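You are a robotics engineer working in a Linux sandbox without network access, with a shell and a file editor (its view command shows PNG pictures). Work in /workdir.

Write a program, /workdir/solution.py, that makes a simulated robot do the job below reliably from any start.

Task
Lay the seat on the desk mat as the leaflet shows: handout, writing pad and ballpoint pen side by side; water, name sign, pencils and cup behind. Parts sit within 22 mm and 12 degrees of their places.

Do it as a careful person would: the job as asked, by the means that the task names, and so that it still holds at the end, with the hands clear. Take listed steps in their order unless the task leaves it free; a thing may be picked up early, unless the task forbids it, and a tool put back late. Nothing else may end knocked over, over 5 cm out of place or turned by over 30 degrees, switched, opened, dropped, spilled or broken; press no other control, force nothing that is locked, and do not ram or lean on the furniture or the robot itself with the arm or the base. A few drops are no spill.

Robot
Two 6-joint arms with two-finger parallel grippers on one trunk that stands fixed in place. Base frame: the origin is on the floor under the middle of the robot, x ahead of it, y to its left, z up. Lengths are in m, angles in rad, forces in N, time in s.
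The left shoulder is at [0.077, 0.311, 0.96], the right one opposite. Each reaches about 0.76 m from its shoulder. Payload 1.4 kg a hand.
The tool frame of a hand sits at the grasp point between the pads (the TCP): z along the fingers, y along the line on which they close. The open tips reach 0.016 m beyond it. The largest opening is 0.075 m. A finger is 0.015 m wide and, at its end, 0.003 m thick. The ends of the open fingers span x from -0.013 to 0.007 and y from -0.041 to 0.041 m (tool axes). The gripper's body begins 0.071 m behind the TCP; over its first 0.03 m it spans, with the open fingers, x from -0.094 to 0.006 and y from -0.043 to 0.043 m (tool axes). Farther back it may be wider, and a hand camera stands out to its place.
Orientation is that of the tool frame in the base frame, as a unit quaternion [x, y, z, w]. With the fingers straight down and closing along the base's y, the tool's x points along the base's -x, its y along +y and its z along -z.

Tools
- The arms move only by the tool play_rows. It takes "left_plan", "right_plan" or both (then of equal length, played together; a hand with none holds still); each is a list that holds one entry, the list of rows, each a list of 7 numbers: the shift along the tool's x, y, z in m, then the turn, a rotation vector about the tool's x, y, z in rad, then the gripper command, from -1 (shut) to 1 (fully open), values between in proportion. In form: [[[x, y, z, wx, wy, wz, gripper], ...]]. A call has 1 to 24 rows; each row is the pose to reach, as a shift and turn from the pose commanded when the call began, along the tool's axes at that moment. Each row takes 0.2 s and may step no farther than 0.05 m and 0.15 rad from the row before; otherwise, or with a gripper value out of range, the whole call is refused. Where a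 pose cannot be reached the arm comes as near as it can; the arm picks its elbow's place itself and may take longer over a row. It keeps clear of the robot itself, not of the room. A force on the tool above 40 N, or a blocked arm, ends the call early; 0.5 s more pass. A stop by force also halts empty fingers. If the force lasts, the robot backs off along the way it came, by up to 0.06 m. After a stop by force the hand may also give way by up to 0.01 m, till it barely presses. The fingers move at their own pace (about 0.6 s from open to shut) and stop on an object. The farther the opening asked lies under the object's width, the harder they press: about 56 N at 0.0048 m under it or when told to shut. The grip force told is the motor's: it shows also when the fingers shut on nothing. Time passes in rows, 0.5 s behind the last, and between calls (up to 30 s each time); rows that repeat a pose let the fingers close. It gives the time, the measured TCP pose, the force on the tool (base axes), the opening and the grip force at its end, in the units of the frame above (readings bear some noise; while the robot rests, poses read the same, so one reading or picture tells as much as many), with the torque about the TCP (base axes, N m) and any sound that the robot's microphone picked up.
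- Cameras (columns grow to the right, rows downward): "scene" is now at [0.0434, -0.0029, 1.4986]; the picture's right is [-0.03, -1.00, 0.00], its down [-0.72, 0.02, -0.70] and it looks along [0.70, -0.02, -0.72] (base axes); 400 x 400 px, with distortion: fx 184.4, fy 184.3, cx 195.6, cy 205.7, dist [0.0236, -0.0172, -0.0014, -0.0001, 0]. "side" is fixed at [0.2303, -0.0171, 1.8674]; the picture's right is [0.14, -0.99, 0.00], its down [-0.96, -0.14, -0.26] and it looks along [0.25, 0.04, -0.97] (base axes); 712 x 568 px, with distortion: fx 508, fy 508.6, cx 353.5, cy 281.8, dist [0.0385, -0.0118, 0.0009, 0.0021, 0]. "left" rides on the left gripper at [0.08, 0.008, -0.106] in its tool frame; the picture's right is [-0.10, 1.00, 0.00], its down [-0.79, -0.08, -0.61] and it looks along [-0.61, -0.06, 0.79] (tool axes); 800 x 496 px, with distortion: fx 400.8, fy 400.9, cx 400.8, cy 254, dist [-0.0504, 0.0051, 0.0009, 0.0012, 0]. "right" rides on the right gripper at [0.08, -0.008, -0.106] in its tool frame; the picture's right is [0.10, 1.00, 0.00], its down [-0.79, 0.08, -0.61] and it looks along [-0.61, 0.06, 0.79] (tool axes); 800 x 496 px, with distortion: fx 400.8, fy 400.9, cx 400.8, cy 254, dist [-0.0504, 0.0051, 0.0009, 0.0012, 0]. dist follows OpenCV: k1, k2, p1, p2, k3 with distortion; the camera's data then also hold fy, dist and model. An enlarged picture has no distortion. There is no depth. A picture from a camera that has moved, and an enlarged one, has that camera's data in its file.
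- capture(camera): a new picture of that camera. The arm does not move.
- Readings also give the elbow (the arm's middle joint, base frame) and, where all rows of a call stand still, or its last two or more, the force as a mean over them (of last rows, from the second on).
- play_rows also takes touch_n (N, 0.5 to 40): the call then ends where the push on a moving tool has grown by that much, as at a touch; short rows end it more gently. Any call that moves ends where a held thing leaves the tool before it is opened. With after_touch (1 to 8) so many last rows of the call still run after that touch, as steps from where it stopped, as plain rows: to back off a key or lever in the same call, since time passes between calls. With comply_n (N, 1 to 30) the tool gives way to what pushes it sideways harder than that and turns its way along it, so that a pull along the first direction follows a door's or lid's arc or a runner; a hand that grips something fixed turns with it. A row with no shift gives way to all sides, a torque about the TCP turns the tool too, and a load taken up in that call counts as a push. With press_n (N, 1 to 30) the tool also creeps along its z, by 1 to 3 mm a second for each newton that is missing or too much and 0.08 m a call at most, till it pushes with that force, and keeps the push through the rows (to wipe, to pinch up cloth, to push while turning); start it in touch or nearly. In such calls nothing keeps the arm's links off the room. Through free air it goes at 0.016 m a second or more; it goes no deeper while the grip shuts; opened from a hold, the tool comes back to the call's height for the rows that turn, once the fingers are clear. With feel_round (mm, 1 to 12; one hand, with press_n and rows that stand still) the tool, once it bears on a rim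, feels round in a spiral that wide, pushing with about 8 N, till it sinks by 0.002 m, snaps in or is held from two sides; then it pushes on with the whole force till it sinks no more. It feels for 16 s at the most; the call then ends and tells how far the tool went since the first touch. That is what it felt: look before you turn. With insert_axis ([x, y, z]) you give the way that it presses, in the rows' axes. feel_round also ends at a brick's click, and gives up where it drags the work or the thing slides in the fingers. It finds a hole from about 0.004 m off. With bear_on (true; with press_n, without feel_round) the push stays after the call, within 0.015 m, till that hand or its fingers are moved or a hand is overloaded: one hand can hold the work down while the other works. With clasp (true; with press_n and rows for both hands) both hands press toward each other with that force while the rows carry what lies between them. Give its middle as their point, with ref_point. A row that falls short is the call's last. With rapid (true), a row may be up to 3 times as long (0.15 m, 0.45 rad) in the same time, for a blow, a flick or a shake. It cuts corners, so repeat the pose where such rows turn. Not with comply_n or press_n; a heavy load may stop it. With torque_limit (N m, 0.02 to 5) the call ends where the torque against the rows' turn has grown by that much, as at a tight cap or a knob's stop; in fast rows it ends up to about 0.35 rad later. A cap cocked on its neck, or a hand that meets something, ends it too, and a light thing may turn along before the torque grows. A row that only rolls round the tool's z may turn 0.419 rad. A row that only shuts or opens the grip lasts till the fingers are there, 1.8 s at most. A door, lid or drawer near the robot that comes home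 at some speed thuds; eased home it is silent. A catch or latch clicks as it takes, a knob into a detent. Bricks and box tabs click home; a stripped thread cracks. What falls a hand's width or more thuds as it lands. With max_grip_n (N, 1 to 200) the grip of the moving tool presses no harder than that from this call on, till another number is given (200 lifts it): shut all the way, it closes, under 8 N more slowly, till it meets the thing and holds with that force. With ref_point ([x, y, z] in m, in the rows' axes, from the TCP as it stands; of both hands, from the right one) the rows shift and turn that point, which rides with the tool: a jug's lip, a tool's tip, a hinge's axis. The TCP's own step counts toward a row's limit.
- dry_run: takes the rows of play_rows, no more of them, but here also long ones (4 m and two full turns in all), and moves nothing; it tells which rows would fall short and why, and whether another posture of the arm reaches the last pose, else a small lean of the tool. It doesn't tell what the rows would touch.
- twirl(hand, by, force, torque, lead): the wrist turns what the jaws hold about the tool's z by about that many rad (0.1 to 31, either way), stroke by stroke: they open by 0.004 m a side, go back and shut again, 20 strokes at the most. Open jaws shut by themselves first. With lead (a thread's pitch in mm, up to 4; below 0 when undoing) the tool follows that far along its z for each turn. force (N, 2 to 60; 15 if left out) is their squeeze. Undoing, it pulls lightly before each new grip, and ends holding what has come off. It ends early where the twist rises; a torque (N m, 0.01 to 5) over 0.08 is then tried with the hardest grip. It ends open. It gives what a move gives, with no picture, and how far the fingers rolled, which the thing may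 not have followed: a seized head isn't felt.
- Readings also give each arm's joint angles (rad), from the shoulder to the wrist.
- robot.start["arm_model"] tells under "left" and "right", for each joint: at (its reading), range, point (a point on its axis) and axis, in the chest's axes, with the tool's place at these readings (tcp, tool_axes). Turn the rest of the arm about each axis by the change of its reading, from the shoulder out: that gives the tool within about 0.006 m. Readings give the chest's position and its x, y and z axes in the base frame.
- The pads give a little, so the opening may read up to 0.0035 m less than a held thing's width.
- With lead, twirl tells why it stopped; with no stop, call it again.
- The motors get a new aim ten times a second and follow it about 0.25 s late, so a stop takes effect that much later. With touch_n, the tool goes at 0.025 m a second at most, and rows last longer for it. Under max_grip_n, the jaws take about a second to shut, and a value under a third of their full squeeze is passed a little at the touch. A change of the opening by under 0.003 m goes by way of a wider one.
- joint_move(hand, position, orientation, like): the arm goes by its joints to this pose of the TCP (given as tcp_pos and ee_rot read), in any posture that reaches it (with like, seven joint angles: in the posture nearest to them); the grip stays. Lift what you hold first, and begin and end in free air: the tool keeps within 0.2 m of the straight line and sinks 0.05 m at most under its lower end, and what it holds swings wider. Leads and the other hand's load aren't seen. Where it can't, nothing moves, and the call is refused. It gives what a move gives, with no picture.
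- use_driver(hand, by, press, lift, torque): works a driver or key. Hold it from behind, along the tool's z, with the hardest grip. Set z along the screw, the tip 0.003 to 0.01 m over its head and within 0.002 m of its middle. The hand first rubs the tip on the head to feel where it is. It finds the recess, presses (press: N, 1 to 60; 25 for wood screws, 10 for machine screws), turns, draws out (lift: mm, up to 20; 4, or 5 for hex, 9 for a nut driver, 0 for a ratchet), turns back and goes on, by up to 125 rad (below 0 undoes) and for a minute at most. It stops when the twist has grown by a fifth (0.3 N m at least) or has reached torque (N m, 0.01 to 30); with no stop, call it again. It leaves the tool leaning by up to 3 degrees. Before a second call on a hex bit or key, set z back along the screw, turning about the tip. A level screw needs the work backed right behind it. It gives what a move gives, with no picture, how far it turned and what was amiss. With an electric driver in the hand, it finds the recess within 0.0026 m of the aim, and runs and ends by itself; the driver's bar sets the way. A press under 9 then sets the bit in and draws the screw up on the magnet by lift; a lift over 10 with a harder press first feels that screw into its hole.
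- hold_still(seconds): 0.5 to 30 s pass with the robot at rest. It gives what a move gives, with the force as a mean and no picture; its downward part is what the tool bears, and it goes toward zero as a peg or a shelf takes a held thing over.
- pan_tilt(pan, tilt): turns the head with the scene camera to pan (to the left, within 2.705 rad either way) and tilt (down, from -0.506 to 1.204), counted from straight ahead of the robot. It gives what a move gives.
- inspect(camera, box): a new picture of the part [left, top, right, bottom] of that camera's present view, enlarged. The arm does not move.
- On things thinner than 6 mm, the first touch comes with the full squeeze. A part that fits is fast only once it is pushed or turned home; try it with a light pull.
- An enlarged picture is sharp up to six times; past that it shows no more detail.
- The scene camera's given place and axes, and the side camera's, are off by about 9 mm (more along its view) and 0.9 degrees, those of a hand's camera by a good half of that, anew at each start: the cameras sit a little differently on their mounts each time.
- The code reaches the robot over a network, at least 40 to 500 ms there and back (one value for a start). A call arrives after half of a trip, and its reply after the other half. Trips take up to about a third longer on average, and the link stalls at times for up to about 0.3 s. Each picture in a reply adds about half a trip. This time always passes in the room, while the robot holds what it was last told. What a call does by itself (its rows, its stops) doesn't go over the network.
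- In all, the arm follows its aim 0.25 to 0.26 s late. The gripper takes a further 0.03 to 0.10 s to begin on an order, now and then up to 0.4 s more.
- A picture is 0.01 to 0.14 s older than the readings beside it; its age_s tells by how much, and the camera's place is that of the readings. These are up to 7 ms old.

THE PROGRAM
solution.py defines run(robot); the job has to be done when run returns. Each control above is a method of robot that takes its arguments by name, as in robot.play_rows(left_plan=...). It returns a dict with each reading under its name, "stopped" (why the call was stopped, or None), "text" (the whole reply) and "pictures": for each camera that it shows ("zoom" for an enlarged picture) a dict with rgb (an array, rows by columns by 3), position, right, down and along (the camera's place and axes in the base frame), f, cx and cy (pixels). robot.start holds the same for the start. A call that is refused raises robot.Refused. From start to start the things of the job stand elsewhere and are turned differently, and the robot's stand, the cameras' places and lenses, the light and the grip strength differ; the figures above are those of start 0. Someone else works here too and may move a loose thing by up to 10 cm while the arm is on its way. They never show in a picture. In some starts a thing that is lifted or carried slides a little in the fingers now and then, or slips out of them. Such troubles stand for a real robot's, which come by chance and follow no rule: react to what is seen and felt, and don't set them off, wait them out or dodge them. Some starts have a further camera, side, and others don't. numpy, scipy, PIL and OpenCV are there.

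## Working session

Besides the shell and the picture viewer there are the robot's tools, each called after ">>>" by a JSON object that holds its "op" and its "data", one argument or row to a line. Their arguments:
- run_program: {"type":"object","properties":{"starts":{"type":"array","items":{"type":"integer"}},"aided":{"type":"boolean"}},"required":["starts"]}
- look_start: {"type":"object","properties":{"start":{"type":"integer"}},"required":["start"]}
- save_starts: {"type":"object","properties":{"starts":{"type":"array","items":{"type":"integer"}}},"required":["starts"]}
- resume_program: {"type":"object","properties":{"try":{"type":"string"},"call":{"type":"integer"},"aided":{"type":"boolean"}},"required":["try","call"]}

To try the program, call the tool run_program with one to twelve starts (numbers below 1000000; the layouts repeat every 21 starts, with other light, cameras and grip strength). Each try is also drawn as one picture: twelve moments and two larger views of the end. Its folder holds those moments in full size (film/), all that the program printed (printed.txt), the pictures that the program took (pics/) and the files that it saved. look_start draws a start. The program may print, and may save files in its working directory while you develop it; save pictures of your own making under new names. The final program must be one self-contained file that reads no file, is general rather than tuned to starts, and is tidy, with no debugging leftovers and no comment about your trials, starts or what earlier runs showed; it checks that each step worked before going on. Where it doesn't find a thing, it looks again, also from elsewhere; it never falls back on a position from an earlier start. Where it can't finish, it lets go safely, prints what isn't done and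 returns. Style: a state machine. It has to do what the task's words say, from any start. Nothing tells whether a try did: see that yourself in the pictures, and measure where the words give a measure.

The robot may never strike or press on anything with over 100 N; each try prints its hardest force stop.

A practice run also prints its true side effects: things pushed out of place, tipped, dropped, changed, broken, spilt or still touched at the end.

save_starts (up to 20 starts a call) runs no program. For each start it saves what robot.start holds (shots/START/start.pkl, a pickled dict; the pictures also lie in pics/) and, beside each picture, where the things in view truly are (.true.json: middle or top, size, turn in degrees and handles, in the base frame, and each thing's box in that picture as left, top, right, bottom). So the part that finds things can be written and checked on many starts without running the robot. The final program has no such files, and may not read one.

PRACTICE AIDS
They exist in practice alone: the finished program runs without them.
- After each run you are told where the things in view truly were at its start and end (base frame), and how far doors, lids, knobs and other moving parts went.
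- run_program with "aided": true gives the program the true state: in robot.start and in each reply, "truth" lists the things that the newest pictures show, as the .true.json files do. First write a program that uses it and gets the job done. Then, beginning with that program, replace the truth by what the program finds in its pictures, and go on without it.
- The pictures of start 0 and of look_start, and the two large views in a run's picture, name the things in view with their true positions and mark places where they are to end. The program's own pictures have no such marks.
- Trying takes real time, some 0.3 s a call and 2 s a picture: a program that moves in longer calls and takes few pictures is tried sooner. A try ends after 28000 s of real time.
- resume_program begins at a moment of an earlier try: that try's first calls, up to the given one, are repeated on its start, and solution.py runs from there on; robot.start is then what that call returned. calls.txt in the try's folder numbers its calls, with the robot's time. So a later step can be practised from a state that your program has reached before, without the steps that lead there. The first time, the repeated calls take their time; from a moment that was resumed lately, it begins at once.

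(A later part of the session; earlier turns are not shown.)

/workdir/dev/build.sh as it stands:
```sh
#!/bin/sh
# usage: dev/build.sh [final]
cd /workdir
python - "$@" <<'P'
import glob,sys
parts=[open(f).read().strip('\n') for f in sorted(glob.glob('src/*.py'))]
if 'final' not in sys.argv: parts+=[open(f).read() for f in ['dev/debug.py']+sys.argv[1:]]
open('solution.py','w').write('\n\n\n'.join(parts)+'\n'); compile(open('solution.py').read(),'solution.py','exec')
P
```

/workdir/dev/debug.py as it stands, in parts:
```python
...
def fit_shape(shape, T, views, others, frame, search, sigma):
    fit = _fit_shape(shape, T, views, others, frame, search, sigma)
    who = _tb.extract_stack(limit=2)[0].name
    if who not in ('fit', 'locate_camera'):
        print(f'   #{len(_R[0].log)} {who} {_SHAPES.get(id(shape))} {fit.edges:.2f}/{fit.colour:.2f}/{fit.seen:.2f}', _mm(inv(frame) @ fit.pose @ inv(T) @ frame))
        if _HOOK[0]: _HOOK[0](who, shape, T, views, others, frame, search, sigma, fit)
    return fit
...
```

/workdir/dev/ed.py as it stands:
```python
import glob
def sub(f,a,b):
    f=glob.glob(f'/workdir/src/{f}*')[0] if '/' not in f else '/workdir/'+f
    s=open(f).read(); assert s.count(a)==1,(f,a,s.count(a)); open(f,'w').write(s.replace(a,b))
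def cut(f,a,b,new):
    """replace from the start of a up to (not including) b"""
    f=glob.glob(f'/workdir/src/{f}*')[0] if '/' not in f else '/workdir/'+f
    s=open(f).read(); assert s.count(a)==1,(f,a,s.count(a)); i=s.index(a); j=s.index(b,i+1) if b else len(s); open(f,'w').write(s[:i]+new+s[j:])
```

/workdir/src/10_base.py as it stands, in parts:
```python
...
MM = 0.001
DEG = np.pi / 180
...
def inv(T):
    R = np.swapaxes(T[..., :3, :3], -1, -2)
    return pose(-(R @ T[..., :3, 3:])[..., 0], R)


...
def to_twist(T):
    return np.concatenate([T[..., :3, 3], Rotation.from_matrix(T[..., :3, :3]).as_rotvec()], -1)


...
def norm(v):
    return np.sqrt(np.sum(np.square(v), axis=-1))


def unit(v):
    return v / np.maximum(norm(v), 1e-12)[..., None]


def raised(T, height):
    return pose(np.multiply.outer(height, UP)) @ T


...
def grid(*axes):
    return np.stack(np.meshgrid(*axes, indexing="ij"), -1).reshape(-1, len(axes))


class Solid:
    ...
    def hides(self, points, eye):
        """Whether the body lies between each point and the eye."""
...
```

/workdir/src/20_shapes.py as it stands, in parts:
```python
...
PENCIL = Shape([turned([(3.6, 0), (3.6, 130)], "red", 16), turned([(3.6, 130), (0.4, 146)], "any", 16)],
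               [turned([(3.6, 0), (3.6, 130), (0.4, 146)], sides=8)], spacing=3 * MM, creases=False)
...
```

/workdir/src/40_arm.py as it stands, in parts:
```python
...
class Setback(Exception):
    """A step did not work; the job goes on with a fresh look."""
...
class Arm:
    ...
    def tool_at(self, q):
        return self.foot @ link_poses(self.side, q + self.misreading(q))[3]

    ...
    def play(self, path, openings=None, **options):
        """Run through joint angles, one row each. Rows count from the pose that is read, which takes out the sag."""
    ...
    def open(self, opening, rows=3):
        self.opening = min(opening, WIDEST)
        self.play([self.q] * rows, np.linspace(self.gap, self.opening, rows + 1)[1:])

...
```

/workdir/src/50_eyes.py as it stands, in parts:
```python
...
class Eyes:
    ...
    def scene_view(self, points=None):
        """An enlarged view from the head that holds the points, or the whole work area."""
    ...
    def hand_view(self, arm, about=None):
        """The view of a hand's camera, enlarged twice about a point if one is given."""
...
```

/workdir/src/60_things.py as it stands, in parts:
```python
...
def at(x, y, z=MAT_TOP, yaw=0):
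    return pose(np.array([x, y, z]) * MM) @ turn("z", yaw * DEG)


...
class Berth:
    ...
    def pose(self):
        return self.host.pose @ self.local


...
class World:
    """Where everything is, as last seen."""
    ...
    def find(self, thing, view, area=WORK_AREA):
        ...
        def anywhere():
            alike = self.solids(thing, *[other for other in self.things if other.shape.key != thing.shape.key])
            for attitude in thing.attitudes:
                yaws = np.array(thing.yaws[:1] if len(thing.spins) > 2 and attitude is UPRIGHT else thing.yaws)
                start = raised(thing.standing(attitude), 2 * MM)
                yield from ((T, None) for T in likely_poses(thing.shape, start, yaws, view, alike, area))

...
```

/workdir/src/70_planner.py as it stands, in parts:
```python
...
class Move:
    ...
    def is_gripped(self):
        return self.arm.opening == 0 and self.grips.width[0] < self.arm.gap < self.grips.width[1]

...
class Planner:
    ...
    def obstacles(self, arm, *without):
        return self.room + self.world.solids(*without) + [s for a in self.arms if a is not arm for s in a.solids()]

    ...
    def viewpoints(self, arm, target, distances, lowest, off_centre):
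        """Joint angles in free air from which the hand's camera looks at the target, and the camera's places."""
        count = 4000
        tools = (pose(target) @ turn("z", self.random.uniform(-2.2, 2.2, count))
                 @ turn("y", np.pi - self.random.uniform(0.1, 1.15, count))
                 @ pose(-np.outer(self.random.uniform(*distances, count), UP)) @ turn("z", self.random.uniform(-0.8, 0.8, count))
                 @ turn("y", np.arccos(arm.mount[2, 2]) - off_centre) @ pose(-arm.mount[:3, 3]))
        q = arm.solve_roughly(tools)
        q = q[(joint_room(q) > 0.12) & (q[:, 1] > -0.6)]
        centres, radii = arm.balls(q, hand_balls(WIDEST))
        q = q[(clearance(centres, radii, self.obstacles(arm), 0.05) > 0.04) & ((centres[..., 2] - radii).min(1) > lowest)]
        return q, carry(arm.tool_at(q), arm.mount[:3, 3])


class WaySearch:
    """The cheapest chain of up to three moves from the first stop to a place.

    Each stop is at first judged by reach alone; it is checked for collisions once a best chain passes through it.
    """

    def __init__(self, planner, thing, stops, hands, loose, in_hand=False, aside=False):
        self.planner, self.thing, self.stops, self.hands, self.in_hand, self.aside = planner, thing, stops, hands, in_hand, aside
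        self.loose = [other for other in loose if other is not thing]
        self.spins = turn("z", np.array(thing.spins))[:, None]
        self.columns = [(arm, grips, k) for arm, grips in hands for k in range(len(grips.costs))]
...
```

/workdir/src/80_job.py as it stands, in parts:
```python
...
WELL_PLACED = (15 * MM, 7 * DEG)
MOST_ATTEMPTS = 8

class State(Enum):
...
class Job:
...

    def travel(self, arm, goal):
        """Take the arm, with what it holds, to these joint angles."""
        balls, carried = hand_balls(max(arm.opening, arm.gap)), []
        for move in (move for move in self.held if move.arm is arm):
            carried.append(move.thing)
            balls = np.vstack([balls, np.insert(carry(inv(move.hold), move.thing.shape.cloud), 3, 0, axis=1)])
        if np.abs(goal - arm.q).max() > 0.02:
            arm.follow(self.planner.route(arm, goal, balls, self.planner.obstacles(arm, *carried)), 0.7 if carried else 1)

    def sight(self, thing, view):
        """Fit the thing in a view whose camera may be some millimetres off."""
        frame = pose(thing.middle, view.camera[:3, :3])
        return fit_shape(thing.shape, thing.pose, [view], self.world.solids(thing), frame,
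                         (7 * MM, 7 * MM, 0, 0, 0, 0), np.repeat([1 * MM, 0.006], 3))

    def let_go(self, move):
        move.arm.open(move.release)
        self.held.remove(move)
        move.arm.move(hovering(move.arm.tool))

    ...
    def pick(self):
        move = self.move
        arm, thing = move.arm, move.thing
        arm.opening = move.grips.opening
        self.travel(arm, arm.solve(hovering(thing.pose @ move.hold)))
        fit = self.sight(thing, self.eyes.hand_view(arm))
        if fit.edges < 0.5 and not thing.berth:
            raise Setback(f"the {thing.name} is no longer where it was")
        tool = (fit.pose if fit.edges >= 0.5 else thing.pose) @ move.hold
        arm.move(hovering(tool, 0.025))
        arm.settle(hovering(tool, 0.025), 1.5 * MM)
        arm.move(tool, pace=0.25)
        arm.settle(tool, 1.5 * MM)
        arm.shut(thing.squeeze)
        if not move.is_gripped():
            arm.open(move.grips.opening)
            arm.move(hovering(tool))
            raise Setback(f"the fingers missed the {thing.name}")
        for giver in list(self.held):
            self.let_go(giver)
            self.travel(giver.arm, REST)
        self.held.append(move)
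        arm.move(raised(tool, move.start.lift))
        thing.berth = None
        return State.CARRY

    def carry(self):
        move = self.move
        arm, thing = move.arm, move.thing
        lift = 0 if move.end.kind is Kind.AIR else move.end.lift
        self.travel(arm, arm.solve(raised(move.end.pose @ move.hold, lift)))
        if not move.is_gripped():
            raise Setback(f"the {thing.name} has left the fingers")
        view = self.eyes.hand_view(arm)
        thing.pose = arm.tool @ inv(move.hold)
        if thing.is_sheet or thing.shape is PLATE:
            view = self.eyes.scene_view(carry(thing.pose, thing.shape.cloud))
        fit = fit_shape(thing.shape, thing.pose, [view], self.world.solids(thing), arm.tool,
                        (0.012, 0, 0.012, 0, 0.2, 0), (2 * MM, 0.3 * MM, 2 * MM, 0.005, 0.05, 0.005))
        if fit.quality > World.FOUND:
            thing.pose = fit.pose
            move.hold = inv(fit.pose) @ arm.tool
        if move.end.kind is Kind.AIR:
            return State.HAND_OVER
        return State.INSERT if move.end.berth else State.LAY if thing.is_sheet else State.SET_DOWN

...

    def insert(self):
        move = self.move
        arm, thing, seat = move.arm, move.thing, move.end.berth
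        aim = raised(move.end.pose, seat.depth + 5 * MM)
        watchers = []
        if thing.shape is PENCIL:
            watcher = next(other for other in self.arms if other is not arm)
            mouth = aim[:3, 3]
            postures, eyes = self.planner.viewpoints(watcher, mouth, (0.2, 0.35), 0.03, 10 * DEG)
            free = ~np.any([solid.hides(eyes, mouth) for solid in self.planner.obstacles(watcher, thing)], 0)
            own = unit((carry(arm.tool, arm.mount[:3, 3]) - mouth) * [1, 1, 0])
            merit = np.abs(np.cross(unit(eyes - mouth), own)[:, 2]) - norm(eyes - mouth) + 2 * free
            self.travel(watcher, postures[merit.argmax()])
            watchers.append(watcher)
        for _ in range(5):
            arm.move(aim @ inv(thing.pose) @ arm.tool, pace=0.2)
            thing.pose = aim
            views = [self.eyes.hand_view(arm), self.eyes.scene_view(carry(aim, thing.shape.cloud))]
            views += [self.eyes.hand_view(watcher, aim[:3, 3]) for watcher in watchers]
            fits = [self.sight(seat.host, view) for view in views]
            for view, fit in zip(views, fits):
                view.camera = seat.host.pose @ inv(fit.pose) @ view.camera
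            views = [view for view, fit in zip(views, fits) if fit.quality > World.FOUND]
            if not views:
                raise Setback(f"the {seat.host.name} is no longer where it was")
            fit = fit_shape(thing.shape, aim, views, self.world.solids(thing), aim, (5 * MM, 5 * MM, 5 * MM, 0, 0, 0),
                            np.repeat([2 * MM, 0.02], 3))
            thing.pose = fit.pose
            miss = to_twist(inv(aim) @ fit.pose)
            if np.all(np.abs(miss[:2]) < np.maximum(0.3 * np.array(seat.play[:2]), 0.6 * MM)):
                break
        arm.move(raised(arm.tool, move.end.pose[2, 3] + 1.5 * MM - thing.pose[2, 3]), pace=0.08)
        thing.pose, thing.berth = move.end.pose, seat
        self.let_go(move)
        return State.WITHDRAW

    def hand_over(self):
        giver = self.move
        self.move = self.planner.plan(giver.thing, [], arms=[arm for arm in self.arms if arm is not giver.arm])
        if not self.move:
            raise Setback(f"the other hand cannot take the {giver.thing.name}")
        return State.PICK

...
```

View /workdir/pics/a.png

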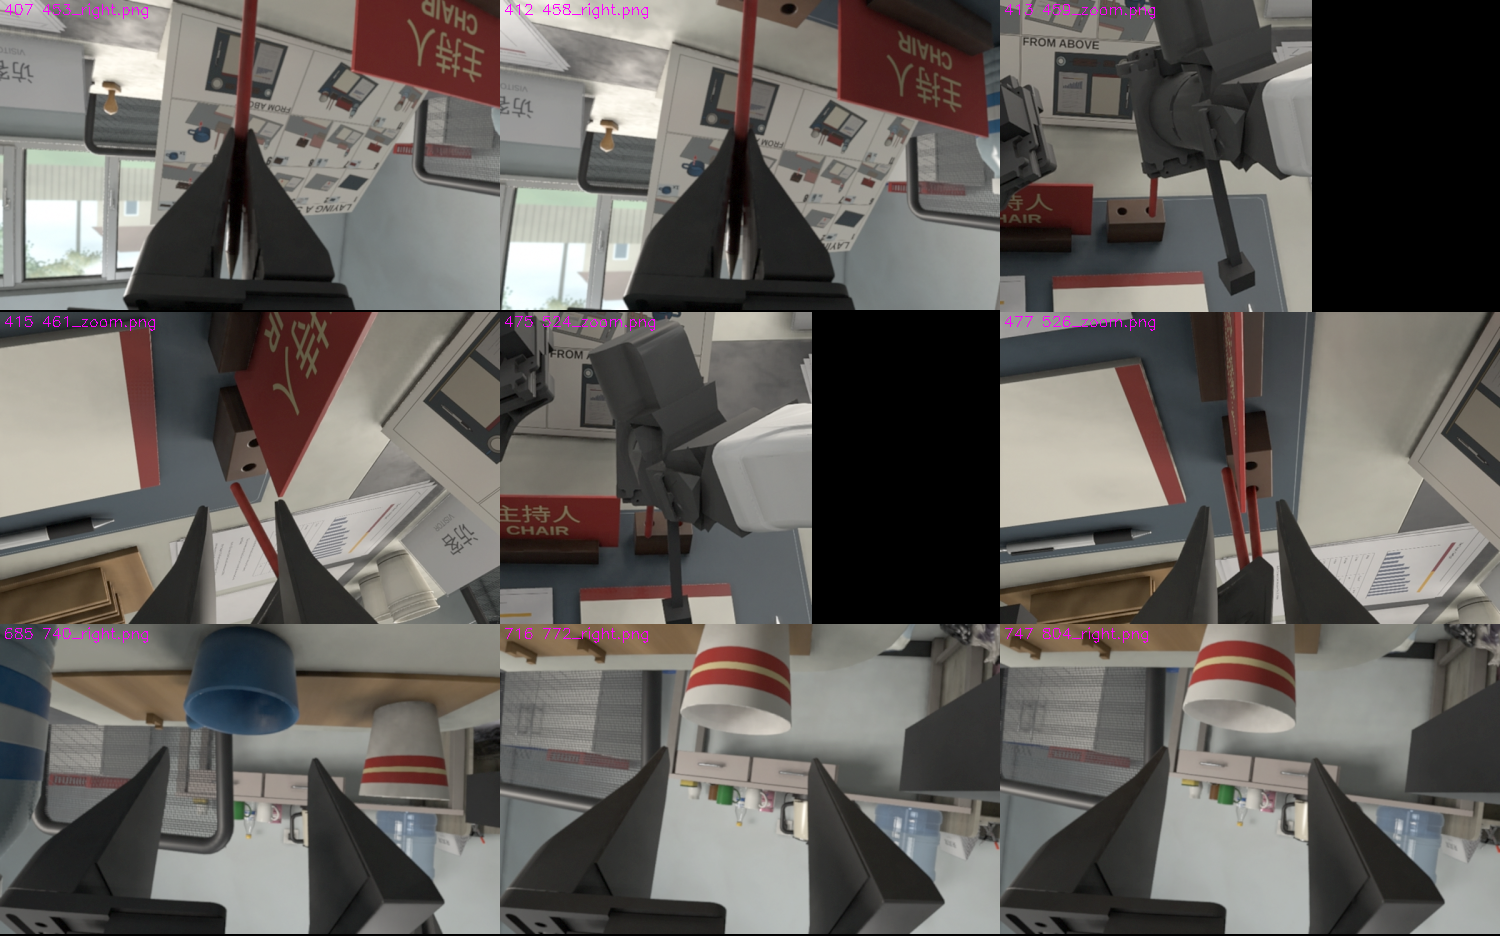

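```bash
cd /workdir && python - <<'E'
import sys; sys.path.insert(0,'dev')
from ed import *
cut('80','    def insert(self):','    def hand_over(self):','''    def insert(self):
        move = self.move
        arm, thing, seat = move.arm, move.thing, move.end.berth
        watcher, posts = self.other(arm), []
        if thing.shape is PENCIL:
            posts = self.planner.watching_posts(watcher, thing, raised(move.end.pose, seat.depth)[:3, 3])
        search = IN_HAND
        for height in (12, 5, 5, 5, 5, 5, 5):
            aim = raised(move.end.pose, seat.depth + height * MM)
            arm.move(aim @ inv(thing.pose) @ arm.tool, pace=0.2)
            thing.pose = aim
            views = [self.eyes.hand_view(arm), self.eyes.scene_view(carry(aim, thing.shape.cloud))]
            posts.reverse()
            for q in posts:
                watcher.opening = 0.0
                self.travel(watcher, q)
                views.append(self.eyes.hand_view(watcher, aim[:3, 3]))
            fits = [self.sight(seat.host, view) for view in views]
            for view, fit in zip(views, fits):
                view.camera = seat.host.pose @ inv(fit.pose) @ view.camera
            views = [view for view, fit in zip(views, fits) if fit.quality > World.FOUND and fit.seen > 0.25]
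            if not views:
                raise Setback(f"the {seat.host.name} is no longer where it was")
            sigma = np.repeat([2 * MM, 0.02], 3)
            fit = fit_shape(thing.shape, aim, views, self.world.solids(thing), arm.tool, search + [0, 3 * MM, 0, 0, 0, 0], sigma)
            thing.pose, search = fit.pose, 0.3 * IN_HAND
            miss = to_twist(inv(aim) @ fit.pose)
            print('   miss', (miss * [1e3, 1e3, 1e3, 57, 57, 57]).round(1))
            if height < 6 and np.all(np.abs(miss[:2]) < np.maximum(0.3 * np.array(seat.play[:2]), 0.6 * MM)):
                break
        arm.move(raised(arm.tool, move.end.pose[2, 3] + 1.5 * MM - thing.pose[2, 3]), pace=0.08)
        thing.pose, thing.berth = move.end.pose, seat
        if posts:
            self.eyes.hand_view(watcher, aim[:3, 3])
        self.let_go(move)
        return State.WITHDRAW

''')
sub('80','MOST_ATTEMPTS = 8','MOST_ATTEMPTS = 4\nIN_HAND = np.array([0.012, 0, 0.012, 0, 0.2, 0])')
sub('80','''    def travel(self, arm, goal):''','''    def other(self, arm):
        return self.arms[arm is self.arms[0]]

    def travel(self, arm, goal):''')
sub('80','arms=[arm for arm in self.arms if arm is not giver.arm]','arms=[self.other(giver.arm)]')
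sub('80','(7 * MM, 7 * MM, 0, 0, 0, 0)','(0.012, 0.012, 0, 0, 0, 0)')
sub('80','(0.012, 0, 0.012, 0, 0.2, 0), (2','IN_HAND, (2')
sub('80','if fit.quality > World.FOUND:\n            thing.pose = fit.pose','if fit.quality > World.FOUND and thing.shape is not PENCIL:\n            thing.pose = fit.pose')
sub('80','''        if not move.is_gripped():
            arm.open(''','''        print(f'   gap {arm.gap*1e3:.1f}')
        if not move.is_gripped():
            arm.open(''')
sub('70','''        return q, carry(arm.tool_at(q), arm.mount[:3, 3])
''','''        return q, carry(arm.tool_at(q), arm.mount[:3, 3])

    def watching_posts(self, arm, thing, mouth):
        """Two postures, as far round from each other as can be, from which the arm sees the thing go into a hole."""
        q, eyes = self.viewpoints(arm, mouth, (0.2, 0.45), 0.03, 19 * DEG)
        points = mouth + grid([-0.008, 0.008], [-0.008, 0.008], [0.002, 0.04])
        solids = self.obstacles(arm, thing)
        hidden = np.mean([np.any([solid.hides(eyes, point) for solid in solids], 0) for point in points], 0)
        sight = eyes - mouth
        bearing = np.arctan2(sight[:, 1], -sight[:, 0])
        cost = 3 * hidden + norm(sight) + 2 * np.abs(unit(sight)[:, 2] - 0.6)
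        return [q[np.argmin(cost + side * bearing)] for side in (-1, 1) if len(q)]
''')
sub('60','''            alike = self.solids(thing, *[other for other in self.things if other.shape.key != thing.shape.key])
''','''            alike = self.solids(thing, *[other for other in self.things if other.shape.key != thing.shape.key])
            alike += [skin.at(other.pose) for other in self.parts if other is not thing and other.pose is not None
                      for skin in other.shape.skins if skin.colour == "wine"]
''')
E
dev/build.sh
```

```text
(no output)
```

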